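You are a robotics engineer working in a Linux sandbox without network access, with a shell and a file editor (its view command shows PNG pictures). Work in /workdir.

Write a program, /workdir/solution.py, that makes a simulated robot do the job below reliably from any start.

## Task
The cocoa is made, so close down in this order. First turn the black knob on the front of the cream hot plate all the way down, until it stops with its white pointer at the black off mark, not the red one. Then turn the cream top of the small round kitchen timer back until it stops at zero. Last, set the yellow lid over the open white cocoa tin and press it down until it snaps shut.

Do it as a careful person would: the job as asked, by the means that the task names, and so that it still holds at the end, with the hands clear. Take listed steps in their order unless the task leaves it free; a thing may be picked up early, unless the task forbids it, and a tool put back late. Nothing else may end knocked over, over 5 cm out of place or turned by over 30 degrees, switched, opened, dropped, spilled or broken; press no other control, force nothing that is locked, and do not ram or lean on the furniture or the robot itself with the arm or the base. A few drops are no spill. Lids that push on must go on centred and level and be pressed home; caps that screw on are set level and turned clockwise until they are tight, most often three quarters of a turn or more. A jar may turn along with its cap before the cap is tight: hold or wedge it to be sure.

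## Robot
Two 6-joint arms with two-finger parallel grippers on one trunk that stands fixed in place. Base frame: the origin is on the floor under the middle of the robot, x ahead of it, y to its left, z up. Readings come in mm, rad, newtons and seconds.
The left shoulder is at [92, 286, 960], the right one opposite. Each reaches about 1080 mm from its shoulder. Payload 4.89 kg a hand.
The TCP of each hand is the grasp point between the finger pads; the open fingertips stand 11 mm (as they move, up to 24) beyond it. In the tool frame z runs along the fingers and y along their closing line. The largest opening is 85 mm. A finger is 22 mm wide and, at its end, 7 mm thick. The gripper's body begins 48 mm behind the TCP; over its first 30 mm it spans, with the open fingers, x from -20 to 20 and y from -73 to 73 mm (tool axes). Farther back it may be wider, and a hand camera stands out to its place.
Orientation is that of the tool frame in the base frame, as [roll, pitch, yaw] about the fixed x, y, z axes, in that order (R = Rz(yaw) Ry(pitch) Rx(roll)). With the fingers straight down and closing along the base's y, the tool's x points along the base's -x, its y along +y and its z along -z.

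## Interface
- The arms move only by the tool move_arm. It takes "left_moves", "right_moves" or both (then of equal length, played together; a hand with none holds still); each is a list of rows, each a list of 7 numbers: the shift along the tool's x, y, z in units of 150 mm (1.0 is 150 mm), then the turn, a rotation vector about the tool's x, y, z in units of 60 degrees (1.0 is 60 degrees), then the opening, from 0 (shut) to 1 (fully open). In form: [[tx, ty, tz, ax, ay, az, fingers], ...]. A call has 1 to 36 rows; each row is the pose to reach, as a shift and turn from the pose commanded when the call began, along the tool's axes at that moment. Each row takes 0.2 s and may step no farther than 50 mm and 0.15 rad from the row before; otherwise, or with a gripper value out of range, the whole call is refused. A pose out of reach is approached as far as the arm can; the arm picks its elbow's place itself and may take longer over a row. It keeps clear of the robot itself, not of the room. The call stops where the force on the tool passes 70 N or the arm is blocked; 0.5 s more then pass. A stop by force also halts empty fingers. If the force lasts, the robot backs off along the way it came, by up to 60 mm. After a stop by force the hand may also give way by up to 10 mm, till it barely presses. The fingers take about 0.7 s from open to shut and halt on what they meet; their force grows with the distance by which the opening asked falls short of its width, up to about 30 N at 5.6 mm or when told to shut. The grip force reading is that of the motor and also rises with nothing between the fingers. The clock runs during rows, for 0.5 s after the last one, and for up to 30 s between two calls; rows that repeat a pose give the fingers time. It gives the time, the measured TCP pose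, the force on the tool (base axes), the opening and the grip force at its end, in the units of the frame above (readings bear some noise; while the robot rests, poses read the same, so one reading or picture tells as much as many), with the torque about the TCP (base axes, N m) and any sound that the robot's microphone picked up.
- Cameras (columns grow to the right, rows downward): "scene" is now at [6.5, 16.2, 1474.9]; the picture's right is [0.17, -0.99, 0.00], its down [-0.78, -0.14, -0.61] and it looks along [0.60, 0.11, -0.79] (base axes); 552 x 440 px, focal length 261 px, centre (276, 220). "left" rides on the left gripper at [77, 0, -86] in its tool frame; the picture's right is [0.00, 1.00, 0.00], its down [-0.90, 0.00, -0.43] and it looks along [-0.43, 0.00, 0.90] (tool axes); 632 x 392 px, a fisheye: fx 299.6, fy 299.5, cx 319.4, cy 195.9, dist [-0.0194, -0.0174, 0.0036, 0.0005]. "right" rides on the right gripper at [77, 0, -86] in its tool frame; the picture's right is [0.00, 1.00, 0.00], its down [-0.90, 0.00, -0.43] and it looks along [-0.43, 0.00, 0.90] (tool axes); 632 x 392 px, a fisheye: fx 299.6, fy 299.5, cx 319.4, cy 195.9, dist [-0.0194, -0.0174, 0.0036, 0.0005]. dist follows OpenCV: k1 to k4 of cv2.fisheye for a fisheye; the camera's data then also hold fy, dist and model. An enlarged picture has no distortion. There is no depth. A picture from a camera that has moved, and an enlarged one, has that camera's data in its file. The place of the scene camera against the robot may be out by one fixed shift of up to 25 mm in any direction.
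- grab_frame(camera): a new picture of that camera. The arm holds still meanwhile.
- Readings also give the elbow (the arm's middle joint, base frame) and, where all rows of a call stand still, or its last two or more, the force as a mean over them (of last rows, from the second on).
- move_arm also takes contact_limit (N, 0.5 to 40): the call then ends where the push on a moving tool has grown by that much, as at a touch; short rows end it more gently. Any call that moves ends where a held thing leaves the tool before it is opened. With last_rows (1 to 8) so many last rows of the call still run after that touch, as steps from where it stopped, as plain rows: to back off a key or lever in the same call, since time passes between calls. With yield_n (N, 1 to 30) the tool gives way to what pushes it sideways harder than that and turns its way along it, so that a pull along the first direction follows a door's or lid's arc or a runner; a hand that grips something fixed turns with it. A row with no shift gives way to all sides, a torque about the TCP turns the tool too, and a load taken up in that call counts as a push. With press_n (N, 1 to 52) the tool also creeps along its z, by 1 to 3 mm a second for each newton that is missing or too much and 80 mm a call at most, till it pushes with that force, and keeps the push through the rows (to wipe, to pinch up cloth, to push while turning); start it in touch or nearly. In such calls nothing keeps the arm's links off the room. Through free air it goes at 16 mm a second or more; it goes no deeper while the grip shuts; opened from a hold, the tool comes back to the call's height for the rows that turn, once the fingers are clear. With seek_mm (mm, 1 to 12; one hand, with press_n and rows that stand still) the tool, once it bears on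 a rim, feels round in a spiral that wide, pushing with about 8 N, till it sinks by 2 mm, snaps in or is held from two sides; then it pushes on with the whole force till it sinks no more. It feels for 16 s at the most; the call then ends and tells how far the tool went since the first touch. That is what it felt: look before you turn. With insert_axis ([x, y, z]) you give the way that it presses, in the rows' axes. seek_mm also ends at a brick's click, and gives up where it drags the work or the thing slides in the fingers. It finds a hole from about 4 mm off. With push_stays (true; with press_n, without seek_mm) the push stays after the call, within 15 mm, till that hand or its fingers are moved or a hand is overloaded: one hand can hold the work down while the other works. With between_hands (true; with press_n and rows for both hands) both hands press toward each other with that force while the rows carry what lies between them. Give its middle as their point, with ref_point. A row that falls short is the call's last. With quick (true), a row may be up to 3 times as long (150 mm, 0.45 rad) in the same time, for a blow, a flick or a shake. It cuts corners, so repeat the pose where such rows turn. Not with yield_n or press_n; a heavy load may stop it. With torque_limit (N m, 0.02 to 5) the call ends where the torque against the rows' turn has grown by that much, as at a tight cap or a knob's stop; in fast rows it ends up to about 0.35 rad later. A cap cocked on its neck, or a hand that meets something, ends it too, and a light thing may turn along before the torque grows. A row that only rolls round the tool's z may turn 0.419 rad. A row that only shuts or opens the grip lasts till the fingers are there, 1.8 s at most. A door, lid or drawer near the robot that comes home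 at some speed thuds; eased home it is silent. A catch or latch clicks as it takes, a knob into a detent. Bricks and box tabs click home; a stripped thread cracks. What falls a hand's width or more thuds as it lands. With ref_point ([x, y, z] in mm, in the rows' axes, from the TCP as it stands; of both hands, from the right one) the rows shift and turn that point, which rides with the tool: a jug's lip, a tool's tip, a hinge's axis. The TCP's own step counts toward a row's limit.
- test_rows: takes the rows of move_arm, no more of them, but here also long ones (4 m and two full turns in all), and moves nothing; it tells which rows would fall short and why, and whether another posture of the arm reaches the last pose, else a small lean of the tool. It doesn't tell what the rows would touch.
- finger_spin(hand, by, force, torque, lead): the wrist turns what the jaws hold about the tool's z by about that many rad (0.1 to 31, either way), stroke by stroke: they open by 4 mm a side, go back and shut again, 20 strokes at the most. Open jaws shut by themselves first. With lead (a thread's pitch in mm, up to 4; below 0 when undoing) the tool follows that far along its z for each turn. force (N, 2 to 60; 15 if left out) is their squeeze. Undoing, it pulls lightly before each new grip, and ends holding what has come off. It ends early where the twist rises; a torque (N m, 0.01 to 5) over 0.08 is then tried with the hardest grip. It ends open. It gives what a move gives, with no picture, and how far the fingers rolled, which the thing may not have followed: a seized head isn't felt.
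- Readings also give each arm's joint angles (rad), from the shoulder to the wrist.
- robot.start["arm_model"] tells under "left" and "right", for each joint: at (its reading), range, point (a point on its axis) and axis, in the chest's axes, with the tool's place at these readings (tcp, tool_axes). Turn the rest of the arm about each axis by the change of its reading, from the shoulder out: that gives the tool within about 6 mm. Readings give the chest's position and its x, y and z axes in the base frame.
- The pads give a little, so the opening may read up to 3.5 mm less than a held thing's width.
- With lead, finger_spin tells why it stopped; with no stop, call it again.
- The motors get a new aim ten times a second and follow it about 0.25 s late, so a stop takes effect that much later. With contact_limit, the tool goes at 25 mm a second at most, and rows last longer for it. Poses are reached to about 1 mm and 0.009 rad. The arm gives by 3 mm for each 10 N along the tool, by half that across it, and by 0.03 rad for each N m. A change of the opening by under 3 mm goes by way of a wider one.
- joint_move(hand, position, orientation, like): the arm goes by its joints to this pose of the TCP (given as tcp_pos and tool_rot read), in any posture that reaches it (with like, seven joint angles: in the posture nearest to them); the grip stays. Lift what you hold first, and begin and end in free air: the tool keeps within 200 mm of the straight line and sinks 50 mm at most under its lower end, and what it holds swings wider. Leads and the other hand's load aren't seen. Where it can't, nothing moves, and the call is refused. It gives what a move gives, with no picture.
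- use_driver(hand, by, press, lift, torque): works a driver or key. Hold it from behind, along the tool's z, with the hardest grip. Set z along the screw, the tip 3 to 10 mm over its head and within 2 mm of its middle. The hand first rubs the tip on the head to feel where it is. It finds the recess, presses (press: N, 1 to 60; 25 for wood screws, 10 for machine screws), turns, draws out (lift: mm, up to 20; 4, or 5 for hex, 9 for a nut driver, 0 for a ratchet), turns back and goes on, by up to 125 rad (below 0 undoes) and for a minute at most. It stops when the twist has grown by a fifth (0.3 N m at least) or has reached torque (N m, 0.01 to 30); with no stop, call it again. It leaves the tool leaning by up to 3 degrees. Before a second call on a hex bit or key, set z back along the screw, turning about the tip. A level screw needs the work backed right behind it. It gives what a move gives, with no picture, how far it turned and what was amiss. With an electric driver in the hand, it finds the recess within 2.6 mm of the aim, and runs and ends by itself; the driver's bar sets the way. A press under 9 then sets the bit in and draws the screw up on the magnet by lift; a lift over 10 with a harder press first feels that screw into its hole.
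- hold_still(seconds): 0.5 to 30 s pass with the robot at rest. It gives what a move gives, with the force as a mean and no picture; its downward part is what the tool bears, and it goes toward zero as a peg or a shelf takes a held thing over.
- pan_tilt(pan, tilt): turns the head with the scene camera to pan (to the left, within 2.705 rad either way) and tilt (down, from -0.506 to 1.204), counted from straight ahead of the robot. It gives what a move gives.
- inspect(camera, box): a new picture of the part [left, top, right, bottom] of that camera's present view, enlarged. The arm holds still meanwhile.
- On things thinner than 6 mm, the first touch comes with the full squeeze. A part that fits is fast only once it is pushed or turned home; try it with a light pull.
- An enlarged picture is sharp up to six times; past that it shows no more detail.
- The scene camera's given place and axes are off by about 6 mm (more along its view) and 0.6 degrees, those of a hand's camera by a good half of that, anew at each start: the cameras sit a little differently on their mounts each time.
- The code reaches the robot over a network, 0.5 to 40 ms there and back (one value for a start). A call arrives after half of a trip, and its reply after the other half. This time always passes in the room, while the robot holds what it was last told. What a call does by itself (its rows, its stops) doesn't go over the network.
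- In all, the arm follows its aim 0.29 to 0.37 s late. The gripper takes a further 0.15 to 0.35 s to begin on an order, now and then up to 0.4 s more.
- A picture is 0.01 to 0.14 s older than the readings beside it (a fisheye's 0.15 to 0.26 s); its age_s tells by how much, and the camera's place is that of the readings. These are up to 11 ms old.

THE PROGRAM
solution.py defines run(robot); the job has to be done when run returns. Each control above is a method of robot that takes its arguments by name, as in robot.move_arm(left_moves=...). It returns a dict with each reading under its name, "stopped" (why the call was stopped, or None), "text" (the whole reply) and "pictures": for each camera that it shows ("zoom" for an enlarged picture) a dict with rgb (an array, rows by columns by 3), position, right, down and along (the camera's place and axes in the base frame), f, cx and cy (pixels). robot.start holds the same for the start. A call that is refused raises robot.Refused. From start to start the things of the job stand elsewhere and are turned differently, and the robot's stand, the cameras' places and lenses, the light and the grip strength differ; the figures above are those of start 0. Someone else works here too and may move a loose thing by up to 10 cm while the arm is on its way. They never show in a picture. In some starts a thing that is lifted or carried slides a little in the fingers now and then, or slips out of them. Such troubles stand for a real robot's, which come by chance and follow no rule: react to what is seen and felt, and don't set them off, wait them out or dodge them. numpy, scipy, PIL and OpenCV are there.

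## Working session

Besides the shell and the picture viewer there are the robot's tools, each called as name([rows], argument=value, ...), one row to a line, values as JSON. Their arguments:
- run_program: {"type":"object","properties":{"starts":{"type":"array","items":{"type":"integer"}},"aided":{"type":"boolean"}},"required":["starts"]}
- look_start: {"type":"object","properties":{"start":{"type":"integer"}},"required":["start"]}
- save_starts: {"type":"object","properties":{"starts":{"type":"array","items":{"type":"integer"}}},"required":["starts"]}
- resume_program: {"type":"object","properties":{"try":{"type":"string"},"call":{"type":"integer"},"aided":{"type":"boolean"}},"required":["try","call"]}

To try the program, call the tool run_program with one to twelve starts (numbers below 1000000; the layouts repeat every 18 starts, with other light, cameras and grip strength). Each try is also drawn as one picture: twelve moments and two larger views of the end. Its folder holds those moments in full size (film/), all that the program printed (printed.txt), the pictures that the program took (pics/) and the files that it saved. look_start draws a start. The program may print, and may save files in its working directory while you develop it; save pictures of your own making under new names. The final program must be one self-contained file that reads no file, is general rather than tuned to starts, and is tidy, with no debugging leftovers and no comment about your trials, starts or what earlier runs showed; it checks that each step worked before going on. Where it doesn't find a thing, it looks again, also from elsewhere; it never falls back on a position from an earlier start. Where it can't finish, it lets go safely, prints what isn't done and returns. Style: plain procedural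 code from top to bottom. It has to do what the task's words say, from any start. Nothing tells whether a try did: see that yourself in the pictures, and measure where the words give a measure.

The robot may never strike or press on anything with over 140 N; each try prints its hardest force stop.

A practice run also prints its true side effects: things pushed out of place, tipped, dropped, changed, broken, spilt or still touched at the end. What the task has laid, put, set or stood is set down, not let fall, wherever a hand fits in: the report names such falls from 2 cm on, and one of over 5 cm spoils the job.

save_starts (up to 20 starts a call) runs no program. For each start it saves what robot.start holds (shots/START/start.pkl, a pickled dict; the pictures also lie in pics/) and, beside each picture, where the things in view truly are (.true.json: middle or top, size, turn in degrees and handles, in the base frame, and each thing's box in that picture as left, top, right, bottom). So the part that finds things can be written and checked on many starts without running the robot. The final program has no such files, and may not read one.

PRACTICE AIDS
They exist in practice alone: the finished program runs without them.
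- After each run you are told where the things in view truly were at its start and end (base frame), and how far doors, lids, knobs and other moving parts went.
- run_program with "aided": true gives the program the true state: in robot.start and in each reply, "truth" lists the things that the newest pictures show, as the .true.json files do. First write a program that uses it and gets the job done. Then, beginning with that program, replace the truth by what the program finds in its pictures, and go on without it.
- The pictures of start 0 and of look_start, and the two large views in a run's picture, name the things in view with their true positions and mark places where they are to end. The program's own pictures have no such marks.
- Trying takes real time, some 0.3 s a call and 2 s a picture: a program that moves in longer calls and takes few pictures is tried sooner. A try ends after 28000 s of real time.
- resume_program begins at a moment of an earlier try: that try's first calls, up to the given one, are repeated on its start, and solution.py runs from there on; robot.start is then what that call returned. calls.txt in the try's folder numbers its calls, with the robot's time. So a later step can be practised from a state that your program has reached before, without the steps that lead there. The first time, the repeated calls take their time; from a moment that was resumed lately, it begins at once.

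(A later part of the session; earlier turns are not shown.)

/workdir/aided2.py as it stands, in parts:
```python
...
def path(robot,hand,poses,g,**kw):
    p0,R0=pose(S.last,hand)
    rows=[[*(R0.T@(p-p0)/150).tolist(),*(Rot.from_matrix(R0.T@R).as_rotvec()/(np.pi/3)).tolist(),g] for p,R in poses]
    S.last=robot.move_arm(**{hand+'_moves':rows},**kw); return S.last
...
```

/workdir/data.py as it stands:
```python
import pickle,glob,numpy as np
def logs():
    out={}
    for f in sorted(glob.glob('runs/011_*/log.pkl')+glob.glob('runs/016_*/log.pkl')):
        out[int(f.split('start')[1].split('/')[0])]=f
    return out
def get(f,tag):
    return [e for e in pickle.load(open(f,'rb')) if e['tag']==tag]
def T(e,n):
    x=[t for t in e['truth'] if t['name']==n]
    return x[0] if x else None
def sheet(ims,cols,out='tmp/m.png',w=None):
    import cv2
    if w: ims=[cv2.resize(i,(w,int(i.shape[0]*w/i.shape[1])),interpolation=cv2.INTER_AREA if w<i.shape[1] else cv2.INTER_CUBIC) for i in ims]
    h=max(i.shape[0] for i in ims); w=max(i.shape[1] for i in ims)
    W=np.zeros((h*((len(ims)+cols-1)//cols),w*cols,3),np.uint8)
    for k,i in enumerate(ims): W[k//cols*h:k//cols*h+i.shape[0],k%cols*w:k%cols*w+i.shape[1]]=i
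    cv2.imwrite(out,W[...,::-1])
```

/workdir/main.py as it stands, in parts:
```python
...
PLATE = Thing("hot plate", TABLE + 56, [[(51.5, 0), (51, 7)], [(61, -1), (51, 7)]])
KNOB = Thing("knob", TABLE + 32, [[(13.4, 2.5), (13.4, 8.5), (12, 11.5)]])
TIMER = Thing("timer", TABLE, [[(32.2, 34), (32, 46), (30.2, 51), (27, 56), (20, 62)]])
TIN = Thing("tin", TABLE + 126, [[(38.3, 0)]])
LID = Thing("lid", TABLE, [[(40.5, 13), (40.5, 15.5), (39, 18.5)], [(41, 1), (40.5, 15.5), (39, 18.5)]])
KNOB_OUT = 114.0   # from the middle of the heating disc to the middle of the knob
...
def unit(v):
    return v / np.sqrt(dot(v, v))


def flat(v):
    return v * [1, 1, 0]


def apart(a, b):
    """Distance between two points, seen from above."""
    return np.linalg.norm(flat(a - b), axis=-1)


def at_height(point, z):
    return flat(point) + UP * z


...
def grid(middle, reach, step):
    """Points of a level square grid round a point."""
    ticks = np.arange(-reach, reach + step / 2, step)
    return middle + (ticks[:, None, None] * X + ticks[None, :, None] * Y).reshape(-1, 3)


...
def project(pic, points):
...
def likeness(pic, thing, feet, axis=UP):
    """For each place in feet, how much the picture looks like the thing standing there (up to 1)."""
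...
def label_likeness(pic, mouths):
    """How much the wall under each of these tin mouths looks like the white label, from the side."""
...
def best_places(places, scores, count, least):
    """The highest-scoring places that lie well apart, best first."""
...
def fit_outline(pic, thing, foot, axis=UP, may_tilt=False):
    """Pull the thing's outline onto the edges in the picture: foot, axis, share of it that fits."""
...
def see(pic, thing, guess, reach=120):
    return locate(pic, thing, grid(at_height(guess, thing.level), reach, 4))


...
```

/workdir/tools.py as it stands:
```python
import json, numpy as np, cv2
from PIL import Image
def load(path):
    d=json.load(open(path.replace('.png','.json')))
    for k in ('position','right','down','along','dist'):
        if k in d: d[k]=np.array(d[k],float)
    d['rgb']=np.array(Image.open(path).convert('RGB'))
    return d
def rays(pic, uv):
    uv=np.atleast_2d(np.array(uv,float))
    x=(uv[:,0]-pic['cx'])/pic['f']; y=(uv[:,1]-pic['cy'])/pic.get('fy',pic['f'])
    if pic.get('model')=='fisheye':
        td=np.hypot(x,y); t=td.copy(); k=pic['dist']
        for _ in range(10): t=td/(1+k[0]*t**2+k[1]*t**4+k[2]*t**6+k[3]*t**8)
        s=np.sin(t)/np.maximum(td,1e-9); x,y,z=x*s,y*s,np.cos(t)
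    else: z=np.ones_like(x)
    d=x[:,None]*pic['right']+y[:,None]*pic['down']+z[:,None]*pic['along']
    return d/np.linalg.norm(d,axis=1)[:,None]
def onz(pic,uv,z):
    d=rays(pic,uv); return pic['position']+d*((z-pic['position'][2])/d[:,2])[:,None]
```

```bash
cd /workdir && cat > t13.py <<'E'
from main import *
from tools import load
import glob,re,sys
np.set_printoptions(precision=2,suppress=True,linewidth=220)
for run in sys.argv[1:]:
    fs=sorted(glob.glob(f'runs/{run}/pics/*scene.png'))[1:]
    tr=open(f'runs/{run}/trace.txt').read()
    out=run
    for th,f in zip((TIMER,PLATE,TIN,LID),[fs[0],fs[1]]+fs[-2:]):
        m=re.findall(r'see\(pic,%s,.*?-> \[(.*?)\]'%th.name,tr)
        if not m: continue
        c=np.array(m[0].split(),float); p=load(f)
        places = grid(np.array([750, 75, th.level]), 520, 6.5); base=np.array([60,-420 if th in (TIMER,PLATE) else 420,0])
        places = places[(places[:, 0] > 280) & (apart(places, base) < (1300 if th is PLATE else 950))]
        sc=likeness(p,th,places)
        if th is TIN: sc*=label_likeness(p,places)
        d=apart(places,c); i=np.argmax(np.where(d<80,sc,-9)); j=np.argmax(np.where(d>=100,sc,-9))
        out+=f' | {sc[i]:.2f} e{d[i]:3.0f} o {sc[j]:.2f} {places[j,0]:4.0f},{places[j,1]:4.0f}'
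    print(out)
E
python t13.py $(cd runs; ls -d 024_* 020_start3[79] 020_start4[124678]); python - <<'E'
import sys,glob; sys.path.insert(0,'/workdir')
from tools import load; from data import sheet
f=sorted(glob.glob('runs/024_start53/pics/*scene.png'))[2]
sheet([load(f)['rgb'][100:260,180:460]],1,w=980)
E
```

```text
020_start37 | 0.73 e  5 o 0.37  406, 400 | 0.83 e 14 o 0.27 1134,  30 | 0.44 e  8 o 0.29  841, 134 | 0.83 e  4 o 0.15  666,  30
020_start39 | 0.77 e 22 o 0.51  392, -36 | 0.89 e 25 o 0.34 1114, -36 | 0.93 e 25 o 0.43  854,  49 | 0.68 e 29 o 0.19  568,-192
020_start41 | 0.72 e 23 o 0.39  477, 134 | 0.83 e 13 o 0.45 1114,  -3 | 0.82 e  7 o 0.60  886,  94 | 0.65 e 12 o 0.10  711, -10
020_start42 | 0.70 e  6 o 0.28  893,  10 | 0.89 e 12 o 0.39 1030, 439 | 0.52 e 17 o 0.33  802, 120 | 0.83 e  7 o 0.13  620, -16
020_start44 | 0.78 e 16 o 0.22  841,  88 | 0.87 e 30 o 0.26 1153,   4 | 0.68 e 20 o 0.43  880,  88 | 0.86 e 20 o 0.13  698, -48
020_start46 | 0.72 e 24 o 0.56  412, 231 | 0.94 e 34 o 0.31 1030, 361 | 0.63 e 20 o 0.32  789,  42 | 0.87 e 22 o 0.18  600,-100
020_start47 | 0.70 e 13 o 0.31  399, 179 | 0.88 e 23 o 0.29 1160, -10 | 0.77 e  5 o 0.35  860,  88 | 0.90 e  8 o 0.11  678, -10
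020_start48 | 0.66 e 13 o 0.27  815,  94 | 0.81 e 35 o 0.25 1068, 394 | 0.34 e  6 o 0.32  841,  88 | 0.86 e 11 o 0.22  672, -55
024_start38 | 0.57 e  9 o 0.36  614, 224 | 0.88 e  8 o 0.30 1166, -22 | 0.70 e 15 o 0.32  893,  62 | 0.84 e 12 o 0.23  724, -42
024_start40 | 0.61 e 22 o 0.26  854,  94 | 0.86 e 21 o 0.35 1153,  10 | 0.84 e 11 o 0.49  893, 101 | 0.78 e 16 o 0.18  724,  -3
024_start43 | 0.78 e 13 o 0.42  334, 212 | 0.87 e 18 o 0.24  906, 556 | 0.72 e  3 o 0.28  808,  88 | 0.88 e  3 o 0.11  620, -10
024_start45 | 0.74 e 10 o 0.35  718, 264 | 0.82 e 19 o 0.31 1134, -10 | 0.61 e  7 o 0.41  886,  82 | 0.88 e  3 o 0.13  718, -55
024_start49 | 0.74 e 10 o 0.43  412, 108 | 0.90 e 30 o 0.38 1140, -55 | 0.78 e  9 o 0.43  867,  36 | 0.73 e 10 o 0.09  321, 452
024_start50 | 0.70 e 15 o 0.44  834,  75 | 0.82 e 31 o 0.47 1088, -16 | 0.61 e 31 o 0.42  867,  75 | 0.80 e 16 o 0.07  614,-308
024_start51 | 0.77 e  7 o 0.26  802,  36 | 0.92 e 11 o 0.42 1030, 446 | 0.64 e  5 o 0.28  808, 127 | 0.79 e 11 o 0.10  614, -10
024_start52 | 0.76 e 12 o 0.53  432, 244 | 0.92 e 24 o 0.40 1101,  56 | 0.69 e 11 o 0.50  880, 134 | 0.86 e 12 o 0.05  308, 452
024_start53 | 0.63 e 14 o 0.51  418, 218 | 0.80 e 10 o 0.28 1153, -55 | 0.46 e 16 o 0.32  860,  30 | 0.80 e  9 o 0.14  698,-114
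```

View /workdir/tmp/m.png

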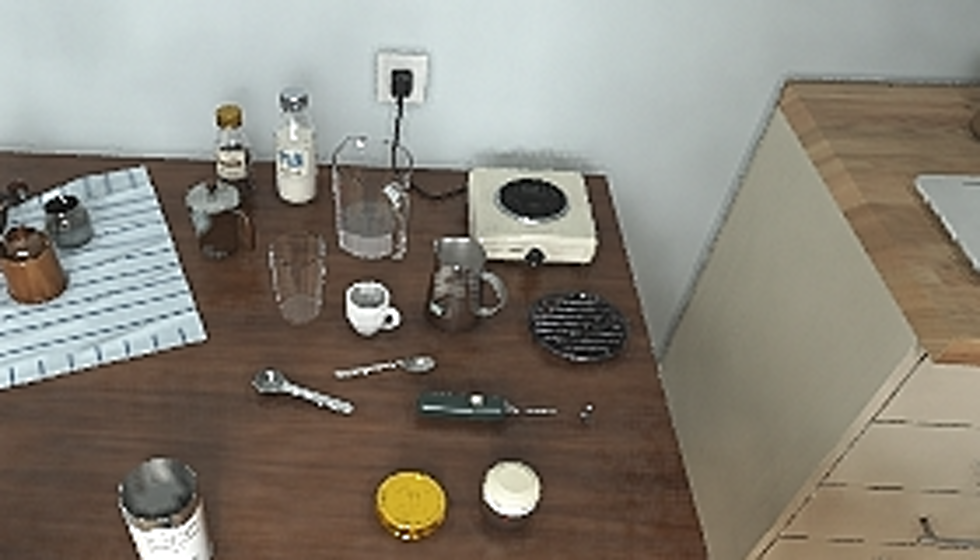

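```bash
cd /workdir && grep -n "plate\|knob" runs/024_start53/trace.txt | cut -c1-150 | head; cat > t14.py <<'E'
from main import *
from tools import load
from data import sheet
import glob
np.set_printoptions(precision=2,suppress=True,linewidth=220)
fs=sorted(glob.glob('runs/024_start53/pics/*right.png'))
P=[(f,load(f)) for f in fs]; P=[(f,p) for f,p in P if p['along'][0]>.6][:3]
ims=[]
for f,p in P:
    disc=see(p,PLATE,np.array([1090,-210,0.])); print(f,disc)
    if disc is None: continue
    places = grid(at_height(disc, KNOB.level), KNOB_OUT + 15, 2)
    places = places[(np.abs(apart(places, disc) - KNOB_OUT) < 15) & (places[:, 0] < disc[0] - 70)]
    ax=unit(flat(p["position"] - disc)); sc=likeness(p,KNOB,places,ax)
    for pl in best_places(places,sc,3,.15):
        g,_,q=fit_outline(p,KNOB,pl,ax); print('  ',pl,sc.max(),g,q,(772-p['position'][2])/(g-p['position'])[2])
    u,v=project(p,np.array([976,-210,772.])).astype(int); ims.append(p['rgb'][v-50:v+40,u-70:u+70])
sheet(ims,3,w=420)
E
python t14.py
```

```text
8:   47 see(pic,hot plate,[1101. -211.  772.]) -> [1090.8 -212.4  796. ]
9:   47 see_knob(pic,[1101. -211.  772.]) -> None
10:   53 see(pic,hot plate,[1153.  -55.  772.]) -> None
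11:   53 see_knob(pic,[1153.  -55.  772.]) -> None
12:   69 see(pic,hot plate,[1101. -211.  772.]) -> [1090.3 -211.9  796. ]
13:   69 see_knob(pic,[1101. -211.  772.]) -> ([ 979.  -211.8  772. ],[-1.  0. -0.])
14:   72 see(pic,hot plate,[1093.  -211.9  772. ]) -> [1090.1 -211.5  796. ]
15:   72 see_knob(pic,[1093.  -211.9  772. ]) -> ([ 977.7 -211.2  772. ],[-1.  0. -0.])
16:   74 see(pic,hot plate,[1091.7 -211.4  772. ]) -> [1087.7 -210.7  796. ]
17:   74 see_knob(pic,[1091.7 -211.4  772. ]) -> ([ 976.1 -210.4  772. ],[-1.  0. -0.])
runs/024_start53/pics/039_right.png [1091.3  -218.29  796.  ]
   [ 990.3  -219.29  772.  ] 1.1856786 [ 986.21 -218.32  764.81] 0.4888888888888889 0.9723018637144851
   [1012.3  -117.29  772.  ] 1.1856786 [1018.74 -105.08  766.24] 0.14444444444444443 0.977691568127497
   [1020.3  -323.29  772.  ] 1.1856786 [1028.23 -335.07  767.03] 0.15555555555555556 0.9807033661605188
runs/024_start53/pics/045_right.png [1093.52 -219.36  796.  ]
   [ 990.52 -222.36  772.  ] 1.0589478 [1037.55 -259.83  711.92] 0.4777777777777778 0.8096283021156385
   [1020.52 -114.36  772.  ] 1.0589478 [973.96 -96.3  818.8 ] 0.2111111111111111 1.2242407045398749
runs/024_start53/pics/057_right.png [1090.69 -217.78  796.  ]
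   [ 989.69 -218.78  772.  ] 1.2073283 [ 986.69 -217.85  764.94] 0.6222222222222222 0.9726739274520908
   [1017.69 -112.78  772.  ] 1.2073283 [ 985.08 -115.51  797.04] 0.12222222222222222 1.110633440531239
   [1019.69 -322.78  772.  ] 1.2073283 [1032.72 -335.29  765.5 ] 0.14444444444444443 0.9747895120820524
```

View /workdir/tmp/m.png

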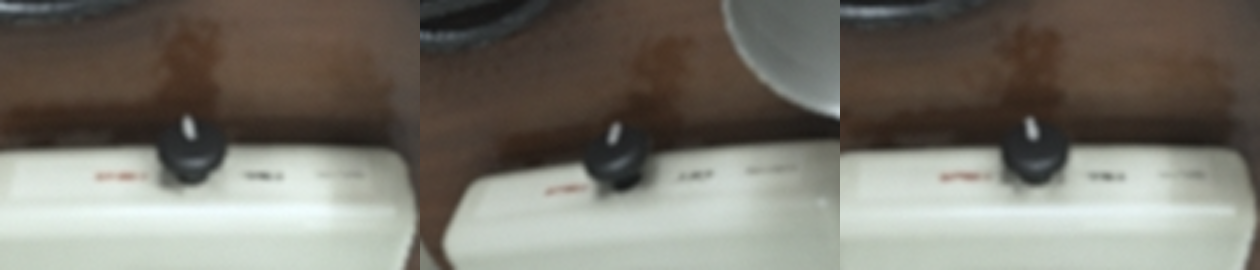

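```bash
cd /workdir && cat -n main.py | sed -n 1,430p
```

```text
     1	"""Close down after making cocoa: hot plate off, timer back to zero, lid onto the tin.
     2	
     3	The head camera finds each thing roughly. A hand camera then fits the thing's outline, after its
     4	own mounting error has been measured from several sides. The right hand works the knob and the
     5	timer, the left hand the lid. Lengths are in mm and angles in degrees.
     6	"""
     7	from collections import namedtuple
     8	from types import SimpleNamespace
     9	
    10	import cv2
    11	import numpy as np
    12	from scipy.ndimage import gaussian_filter1d, grey_closing, median_filter
    13	from scipy.optimize import least_squares
    14	from scipy.spatial.transform import Rotation
    15	
    16	X, Y, UP = np.eye(3)
    17	TABLE = 740.0     # height of the table top
    18	HOVER = 885.0     # lowest TCP height at which the fingertips clear the things in front
    19	CARRY = 920.0     # TCP height at which the held lid clears the tin
    20	TRAVEL = 1010.0   # TCP height for crossing the table
    21	
    22	# A round thing: the height of its foot, and its shapes as (radius, height) along its axis.
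    23	# The first shape is the one that stands out by its colour; a second one gives more edges.
    24	Thing = namedtuple("Thing", "name level shapes")
    25	PLATE = Thing("hot plate", TABLE + 56, [[(51.5, 0), (51, 7)], [(61, -1), (51, 7)]])
    26	KNOB = Thing("knob", TABLE + 32, [[(13.4, 2.5), (13.4, 8.5), (12, 11.5)]])
    27	TIMER = Thing("timer", TABLE, [[(32.2, 34), (32, 46), (30.2, 51), (27, 56), (20, 62)]])
    28	TIN = Thing("tin", TABLE + 126, [[(38.3, 0)]])
    29	LID = Thing("lid", TABLE, [[(40.5, 13), (40.5, 15.5), (39, 18.5)], [(41, 1), (40.5, 15.5), (39, 18.5)]])
    30	
    31	KNOB_OUT = 114.0   # from the middle of the heating disc to the middle of the knob
    32	TIN_RADIUS = 39.0
    33	LID_HEIGHT = 18.0
    34	LID_SEAT = 15.0    # how far the shut lid reaches down over the rim
    35	HALF_OPEN = 42.5   # from the TCP to a pad of the open hand
    36	OPEN_TIPS = 11.0   # how far the fingertips reach beyond the TCP, open
    37	SHUT_TIPS = 24.0   # and shut
    38	
    39	
    40	class Stuck(Exception):
    41	    """A step cannot be finished."""
    42	
    43	
    44	# ---------------------------------------------------------------- geometry
    45	
    46	def dot(a, b):
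    47	    return np.sum(a * b, axis=-1, keepdims=True)
    48	
    49	
    50	def unit(v):
    51	    return v / np.sqrt(dot(v, v))
    52	
    53	
    54	def flat(v):
    55	    return v * [1, 1, 0]
    56	
    57	
    58	def apart(a, b):
    59	    """Distance between two points, seen from above."""
    60	    return np.linalg.norm(flat(a - b), axis=-1)
    61	
    62	
    63	def at_height(point, z):
    64	    return flat(point) + UP * z
    65	
    66	
    67	def bearing(v):
    68	    return np.degrees(np.arctan2(v[1], v[0]))
    69	
    70	
    71	def heading(degrees):
    72	    """Level unit vectors with these bearings."""
    73	    a = np.radians(degrees)
    74	    return np.stack([np.cos(a), np.sin(a), 0 * a], axis=-1)
    75	
    76	
    77	def ring(n):
    78	    return heading(np.arange(n) * 360 / n)
    79	
    80	
    81	def wrap(degrees):
    82	    return (degrees + 180) % 360 - 180
    83	
    84	
    85	def turn(axis, degrees):
    86	    return Rotation.from_rotvec(axis * np.radians(degrees)).as_matrix()
    87	
    88	
    89	def down(yaw):
    90	    """Tool axes with the fingers straight down; at yaw 0 the camera is on the robot's side."""
    91	    return turn(UP, yaw) @ np.diag([-1.0, 1.0, -1.0])
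    92	
    93	
    94	def ramp(x, zero, one):
    95	    return np.clip((x - zero) / (one - zero), 0, 1)
    96	
    97	
    98	def grid(middle, reach, step):
    99	    """Points of a level square grid round a point."""
   100	    ticks = np.arange(-reach, reach + step / 2, step)
   101	    return middle + (ticks[:, None, None] * X + ticks[None, :, None] * Y).reshape(-1, 3)
   102	
   103	
   104	# ---------------------------------------------------------------- pictures
   105	
   106	def camera_axes(pic):
   107	    return np.array([pic["right"], pic["down"], pic["along"]]).T
   108	
   109	
   110	def remounted(pic, error):
   111	    """The picture with its camera shifted by error[:3] and turned by error[3:], in its own axes."""
   112	    axes = camera_axes(pic)
   113	    right, below, along = (axes @ Rotation.from_rotvec(error[3:]).as_matrix()).T
   114	    return dict(pic, position=pic["position"] + axes @ error[:3], right=right, down=below, along=along)
   115	
   116	
   117	def project(pic, points):
   118	    x, y, z = np.moveaxis((points - pic["position"]) @ camera_axes(pic), -1, 0)
   119	    if pic.get("model") == "fisheye":
   120	        r = np.maximum(np.hypot(x, y), 1e-9)
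   121	        angle = np.arctan2(r, z)
   122	        scale = angle * np.polyval([*pic["dist"][::-1], 1], angle ** 2) / r
   123	    else:
   124	        scale = 1 / np.maximum(z, 1e-3)
   125	    return np.stack([pic["cx"] + pic["f"] * x * scale, pic["cy"] + pic.get("fy", pic["f"]) * y * scale], axis=-1)
   126	
   127	
   128	def sample(pic, image, points):
   129	    """Values of an image of this picture at a 2-D array of points in the room."""
   130	    return cv2.remap(image, project(pic, points).astype(np.float32), None, cv2.INTER_LINEAR)
   131	
   132	
   133	def tones(pic):
   134	    """Log colours, and for each pixel how free of colour and how yellow it is (0 to 1)."""
   135	    rgb = pic["rgb"].astype(np.float32) + 10
   136	    r, g, b = np.moveaxis(rgb, -1, 0)
   137	    return SimpleNamespace(colour=np.log(rgb), red=np.log(r), blue=np.log(b),
   138	                           plain=ramp(np.log(r / b), 0.45, 0.25),
   139	                           yellow=ramp((g - 0.4 * r - 0.6 * b) / g, 0.03, 0.25))
   140	
   141	
   142	def outline(shape, feet, axis, eye, n):
   143	    """n points on the outline of a round shape as seen from eye, and the outward normals there."""
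   144	    radius, height = np.array(shape).T
   145	    feet = feet[..., None, :]
   146	    view = unit(feet + axis * height.mean() - eye)
   147	    side = unit(np.cross(view, axis + [1e-3, 1e-3, 0]))
   148	    normals = across = ring(n)[:, :1] * side + ring(n)[:, 1:2] * np.cross(side, view)
   149	    for _ in range(3):
   150	        rise = dot(normals, axis)
   151	        outward = normals - rise * axis
   152	        widest = np.argmax(np.sqrt(dot(outward, outward)) * radius + rise * height, axis=-1)[..., None]
   153	        points = feet + unit(outward) * radius[widest] + axis * height[widest]
   154	        normals = unit(across - view * dot(across, points - eye) / dot(view, points - eye))
   155	    return points, normals
   156	
   157	
   158	def likeness(pic, thing, feet, axis=UP):
   159	    """For each place in feet, how much the picture looks like the thing standing there (up to 1)."""
   160	    tone = tones(pic)
   161	    rim, out = outline(thing.shapes[0], feet, axis, pic["position"], 24)
   162	    middle = rim.mean(axis=1, keepdims=True)
   163	    inside = np.concatenate([middle + (rim - middle) * part for part in (0.3, 0.6, 0.85)], axis=1)
   164	    if thing is LID:
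   165	        return sample(pic, tone.yellow, inside).mean(1) - sample(pic, tone.yellow, rim + 7 * out).mean(1)
   166	    plain = sample(pic, tone.plain, inside).mean(1)
   167	    shades = sample(pic, tone.blue, inside)
   168	    shade = np.median(shades, axis=1, keepdims=True)
   169	    if thing is TIN:
   170	        change = sample(pic, tone.colour, rim + 7 * out) - sample(pic, tone.colour, rim - 7 * out)
   171	        return plain * ramp(np.linalg.norm(change, axis=-1), 0.1, 0.35).mean(1) ** 2
   172	    if thing is TIMER:
   173	        darker = ramp(shade - sample(pic, tone.blue, rim + 5 * out), 0.05, 0.4)
   174	        return plain ** 2 * np.exp(-2.5 * shades.std(1)) * darker.mean(1) ** 3
   175	    around = rim + out * (22 if thing is PLATE else 4)
   176	    cream = sample(pic, tone.plain, around) * ramp(sample(pic, tone.blue, around) - shade, 0.3, 0.8)
   177	    if thing is PLATE:
   178	        return (plain - shades.std(1)) * cream.mean(1) ** 2
   179	    return plain * (2 * cream.mean(1) - ramp(shades - shade, 0.2, 0.6).mean(1))
   180	
   181	
   182	def label_likeness(pic, mouths):
   183	    """How much the wall under each of these tin mouths looks like the white label, from the side."""
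   184	    tone = tones(pic)
   185	    front = unit(flat(pic["position"] - mouths))[:, None]
   186	
   187	    def wall(image, angles, depths, radius=39):
   188	        angle, depth = (m.reshape(-1, 1) for m in np.meshgrid(np.radians(angles), depths))
   189	        outward = np.cos(angle) * front + np.sin(angle) * np.cross(front, UP)
   190	        return sample(pic, image, mouths[:, None] + radius * outward - UP * depth)
   191	
   192	    angles, depths = [-55, -25, 0, 25, 55], [31, 51, 71, 91, 111]
   193	    label = wall(tone.blue, angles, depths)
   194	    white = np.percentile(label, 65, axis=1, keepdims=True)
   195	    mouth = np.median(sample(pic, tone.blue, mouths[:, None] + 28 * ring(12)), axis=1)
   196	    score = ramp(white[:, 0] - mouth, -0.1, 0.2) * wall(tone.plain, angles, depths).mean(1)
   197	    score *= ramp(label - white, -0.8, -0.3).mean(1)
   198	    for border in ((angles, [6]), (angles, [126], 50), ([-90], depths, 48), ([90], depths, 48)):
   199	        score *= 0.2 + 0.8 * ramp(white - wall(tone.blue, *border), 0.1, 0.5).mean(1)
   200	    return score
   201	
   202	
   203	def best_places(places, scores, count, least):
   204	    """The highest-scoring places that lie well apart, best first."""
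   205	    found = []
   206	    while len(found) < count and scores.max() > least:
   207	        found.append(places[scores.argmax()])
   208	        scores = np.where(apart(places, found[-1]) > 80, scores, 0)
   209	    return found
   210	
   211	
   212	def edge_strengths(pic, thing, foot, axis, steps):
   213	    """Outline points, their normals, and how strong an edge lies at each step along each normal."""
   214	    tone = tones(pic)
   215	    image = tone.yellow if thing is LID else -tone.red if thing in (KNOB, PLATE) else tone.blue
   216	    points, normals = np.hstack([outline(shape, foot, axis, pic["position"], 90) for shape in thing.shapes])
   217	    across = sample(pic, image, points[:, None] + normals[:, None] * steps[:, None])
   218	    order = 2 if thing is TIN else 1  # the tin's rim is a bright line; other outlines are steps
   219	    return points, normals, -gaussian_filter1d(across, 6, order=order) * 10 ** order
   220	
   221	
   222	def fit_outline(pic, thing, foot, axis=UP, may_tilt=False):
   223	    """Pull the thing's outline onto the edges in the picture: foot, axis, share of it that fits."""
   224	    steps = np.arange(-150, 151) / 10
   225	    sight = foot + axis * mid_height(thing) - pic["position"]
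   226	    side = unit(np.cross(sight, UP + 1e-3 * X))
   227	    shifts = grid(np.zeros(3), 8.4, 0.6)[:, :2] @ [side, unit(np.cross(side, sight))]
   228	    shifts = (shifts + np.linspace(-0.08, 0.08, 13)[:, None, None] * sight).reshape(-1, 3)
   229	    _, normals, edge = edge_strengths(pic, thing, foot, axis, steps)
   230	    columns = np.clip(np.round(10 * shifts @ normals.T).astype(int) + 150, 0, 300)
   231	    votes = np.clip(edge, 0, 0.3)[np.arange(len(edge)), columns].sum(1)
   232	    foot = foot + shifts[votes.argmax()]
   233	
   234	    stiffness = np.array([0.02] * 3 + [3 if may_tilt else 1000] * 3)
   235	    for reach in (2.5, 2, 1.5):
   236	        points, normals, edge = edge_strengths(pic, thing, foot, axis, steps)
   237	        edge *= np.abs(steps) <= reach
   238	        seen = edge.max(1) > 0.06
   239	        offsets = steps[edge.argmax(1)][seen]
   240	        slopes = np.hstack([normals, np.cross(points - foot, normals)])[seen]
   241	        change = least_squares(lambda x: np.r_[slopes @ x - offsets, stiffness * x], np.zeros(6),
   242	                               loss="cauchy", f_scale=0.4).x
   243	        foot, axis = foot + change[:3], Rotation.from_rotvec(change[3:]).apply(axis)
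   244	    fits = np.abs(slopes @ change - offsets) < np.clip(0.004 * np.linalg.norm(sight), 0.7, 1.2)
   245	    return foot, axis, fits.sum() / len(points)
   246	
   247	
   248	def mid_height(thing):
   249	    return np.mean([height for _, height in thing.shapes[0]])
   250	
   251	
   252	def locate(pic, thing, places, axis=UP):
   253	    """The foot of the thing, which stands near one of these places, or None if it is not seen."""
   254	    eye, lift = pic["position"], axis * mid_height(thing)
   255	    for place in best_places(places, likeness(pic, thing, places, axis), 3, 0.15):
   256	        foot, _, fitting = fit_outline(pic, thing, place, axis)
   257	        sight = foot + lift - eye
   258	        stretch = (thing.level + lift[2] - eye[2]) / sight[2]
   259	        if fitting > 0.5 and abs(stretch - 1) < 0.12:
   260	            return eye + sight * stretch - lift
   261	    return None
   262	
   263	
   264	def mounting_error(views, level):
   265	    """Camera error that makes all views (picture, point) show one point at this height, or None."""
   266	    def misses(x):
   267	        rows = [x[:6] / [2.5, 2.5, 5, 0.005, 0.005, 0.005]]
   268	        for pic, point in views:
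   269	            true = remounted(pic, x[:6])
   270	            sight = camera_axes(true) @ camera_axes(pic).T @ (point - pic["position"])
   271	            miss = true["position"] + sight - [x[6], x[7], level]
   272	            in_depth = dot(miss, unit(sight)) * unit(sight)
   273	            rows.append((miss - in_depth) / 0.3 + in_depth / 1.5)
   274	        return np.concatenate(rows)
   275	
   276	    best = least_squares(misses, np.r_[np.zeros(6), views[-1][1][:2]], x_scale="jac")
   277	    return best.x[:6] if np.abs(best.fun[6:]).max() < 4 else None
   278	
   279	
   280	# ---------------------------------------------------------------- moving
   281	
   282	def new_arm(robot, side):
   283	    base = np.array(robot.start["arm_model"][side]["point"][0], dtype=float)
   284	    return SimpleNamespace(robot=robot, side=side, base=base, reply=robot.start,
   285	                           mount=np.zeros(6), sounds=[], lid_from=None)
   286	
   287	
   288	def reading(arm, name):
   289	    return np.array(arm.reply[f"{arm.side}_{name}"], dtype=float)
   290	
   291	
   292	def pose(arm):
   293	    return reading(arm, "tcp_pos"), Rotation.from_euler("xyz", reading(arm, "tool_rot")).as_matrix()
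   294	
   295	
   296	def follow(arm, poses, opening, **options):
   297	    """One call through these poses; False if it was stopped on the way."""
   298	    here, axes = pose(arm)
   299	    rows = [[*((place - here) @ axes / 150).tolist(),
   300	             *(Rotation.from_matrix(axes.T @ tool).as_rotvec(degrees=True) / 60).tolist(), opening]
   301	            for place, tool in poses]
   302	    arm.reply = arm.robot.move_arm(**{f"{arm.side}_moves": rows}, **options)
   303	    if arm.reply.get("heard"):
   304	        arm.sounds.append(str(arm.reply["heard"]))
   305	    return not arm.reply["stopped"]
   306	
   307	
   308	def stay(arm, opening, rows=1, **options):
   309	    """Stand still, to work the fingers or to press."""
   310	    return follow(arm, [pose(arm)] * rows, opening, **options)
   311	
   312	
   313	def slide(arm, place, tool, opening, step=40.0, **options):
   314	    """Go straight to a pose in rows of this length; False if stopped on the way."""
   315	    here, axes = pose(arm)
   316	    spin = Rotation.from_matrix(tool @ axes.T).as_rotvec()
   317	    count = int(max(np.linalg.norm(place - here) / step, np.linalg.norm(spin) / 0.13)) + 1
   318	    poses = [(here + (place - here) * part, Rotation.from_rotvec(spin * part).as_matrix() @ axes)
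   319	             for part in np.arange(1, count + 1) / count]
   320	    return all(follow(arm, poses[first:first + 30], opening, **options) for first in range(0, count, 30))
   321	
   322	
   323	def move(arm, place, tool, opening, step=40.0, within=6.0):
   324	    """Go to a pose through free air, correcting until the hand is this near to it."""
   325	    for _ in range(4):
   326	        if not slide(arm, place, tool, opening, step):
   327	            raise Stuck(f"a move {arm.reply['stopped']}")
   328	        if np.linalg.norm(pose(arm)[0] - place) < within:
   329	            return
   330	    if np.linalg.norm(pose(arm)[0] - place) > 6:
   331	        raise Stuck(f"the {arm.side} hand could not get to {np.round(place)}")
   332	
   333	
   334	def easy_yaw(arm, place):
   335	    """The yaw that leaves the wrist in the middle of its range when the hand is over this place."""
   336	    return bearing(place - arm.base) + 15 * np.sign(arm.base[1])
   337	
   338	
   339	def present_yaw(arm):
   340	    place, axes = pose(arm)
   341	    middle = easy_yaw(arm, place)
   342	    return middle + wrap(bearing(axes[:, 1]) - 90 - middle)
   343	
   344	
   345	def hover(arm, place, yaw):
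   346	    """Bring the open hand to a place, fingers down, crossing high if it is not already near."""
   347	    here, axes = pose(arm)
   348	    far = apart(here, place) > 120
   349	    height = max(here[2], place[2], TRAVEL if far else HOVER)
   350	    if here[2] < height - 30:
   351	        move(arm, at_height(here, height), axes, 1.0)
   352	    start = present_yaw(arm)
   353	    if abs(yaw - start) > 150:
   354	        move(arm, at_height((here + place) / 2, height), down((start + yaw) / 2), 1.0)
   355	    if far and height > place[2] + 30:
   356	        move(arm, at_height(place, height), down(yaw), 1.0)
   357	    move(arm, place, down(yaw), 1.0)
   358	
   359	
   360	def park(arm):
   361	    """Out to the side, clear of the table's things and of the head camera's view."""
   362	    hover(arm, np.array([480, 520 * np.sign(arm.base[1]), 1100]), 0)
   363	
   364	
   365	# ---------------------------------------------------------------- finding things
   366	
   367	def look(arm):
   368	    arm.reply = arm.robot.hold_still(seconds=0.5)
   369	    return remounted(arm.robot.grab_frame(camera=arm.side)["pictures"][arm.side], arm.mount)
   370	
   371	
   372	def look_closer(arm, pic, point, half):
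   373	    """An enlarged picture of the part of pic within this many pixels of the point."""
   374	    height, width = pic["rgb"].shape[:2]
   375	    u, v = np.clip(project(pic, point), half, [width - half, height - half]).astype(int).tolist()
   376	    reply = arm.robot.inspect(camera=arm.side, box=[u - half, v - half, u + half, v + half])
   377	    return remounted(reply["pictures"]["zoom"], arm.mount)
   378	
   379	
   380	def see(pic, thing, guess, reach=120):
   381	    return locate(pic, thing, grid(at_height(guess, thing.level), reach, 4))
   382	
   383	
   384	def guesses(arm, thing):
   385	    """Likely places of the thing: as the head sees it, then as the hand sees it from high up."""
   386	    places = grid(np.array([750, 75, thing.level]), 520, 6.5)
   387	    places = places[(places[:, 0] > 280) & (apart(places, arm.base) < (1300 if thing is PLATE else 950))]
   388	    for pan in (5, -10):
   389	        park(arm)
   390	        arm.robot.pan_tilt(pan=float(np.radians(pan)), tilt=0.85)
   391	        pic = arm.robot.grab_frame(camera="scene")["pictures"]["scene"]
   392	        scores = likeness(pic, thing, places)
   393	        if thing is TIN:
   394	            scores *= label_likeness(pic, places)
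   395	        yield from best_places(places, scores, 2, 0.2)
   396	    for x in (420, 640):
   397	        hover(arm, np.array([x, 150 * np.sign(arm.base[1]), 1150]), 0)
   398	        yield from best_places(places, likeness(look(arm), thing, places), 2, 0.4)
   399	
   400	
   401	def find(arm, thing, last_seen=None):
   402	    """Bring the hand over a thing that stands on the table, and return the place of its foot."""
   403	    def look_from_above(guess):
   404	        hover(arm, at_height(guess, TRAVEL), easy_yaw(arm, guess))
   405	        return see(look(arm), thing, guess)
   406	
   407	    foot = None if last_seen is None else look_from_above(last_seen)
   408	    if foot is not None:
   409	        return foot
   410	    for guess in guesses(arm, thing):
   411	        foot = look_from_above(guess)
   412	        if foot is not None:
   413	            return foot
   414	    raise Stuck(f"the {thing.name} is nowhere to be seen")
   415	
   416	
   417	def calibrate(arm, thing):
   418	    """Find the thing and measure the hand camera's mounting error by viewing it from four sides."""
   419	    foot = None
   420	    low = max(HOVER, thing.level + 45)
   421	    for _ in range(4):
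   422	        foot = find(arm, thing, foot)
   423	        views = []
   424	        for side, shift, rise in ((-135, 55, 50), (-45, 0, 0), (45, 55, 50), (135, 0, 0)):
   425	            yaw = easy_yaw(arm, foot) + side
   426	            hover(arm, at_height(foot + shift * heading(yaw), low + rise), yaw)
   427	            pic = look(arm)
   428	            seen = see(pic, thing, foot, 20)
   429	            if seen is not None:
   430	                views.append((pic, fit_outline(pic, thing, seen)[0] + UP * mid_height(thing)))
```

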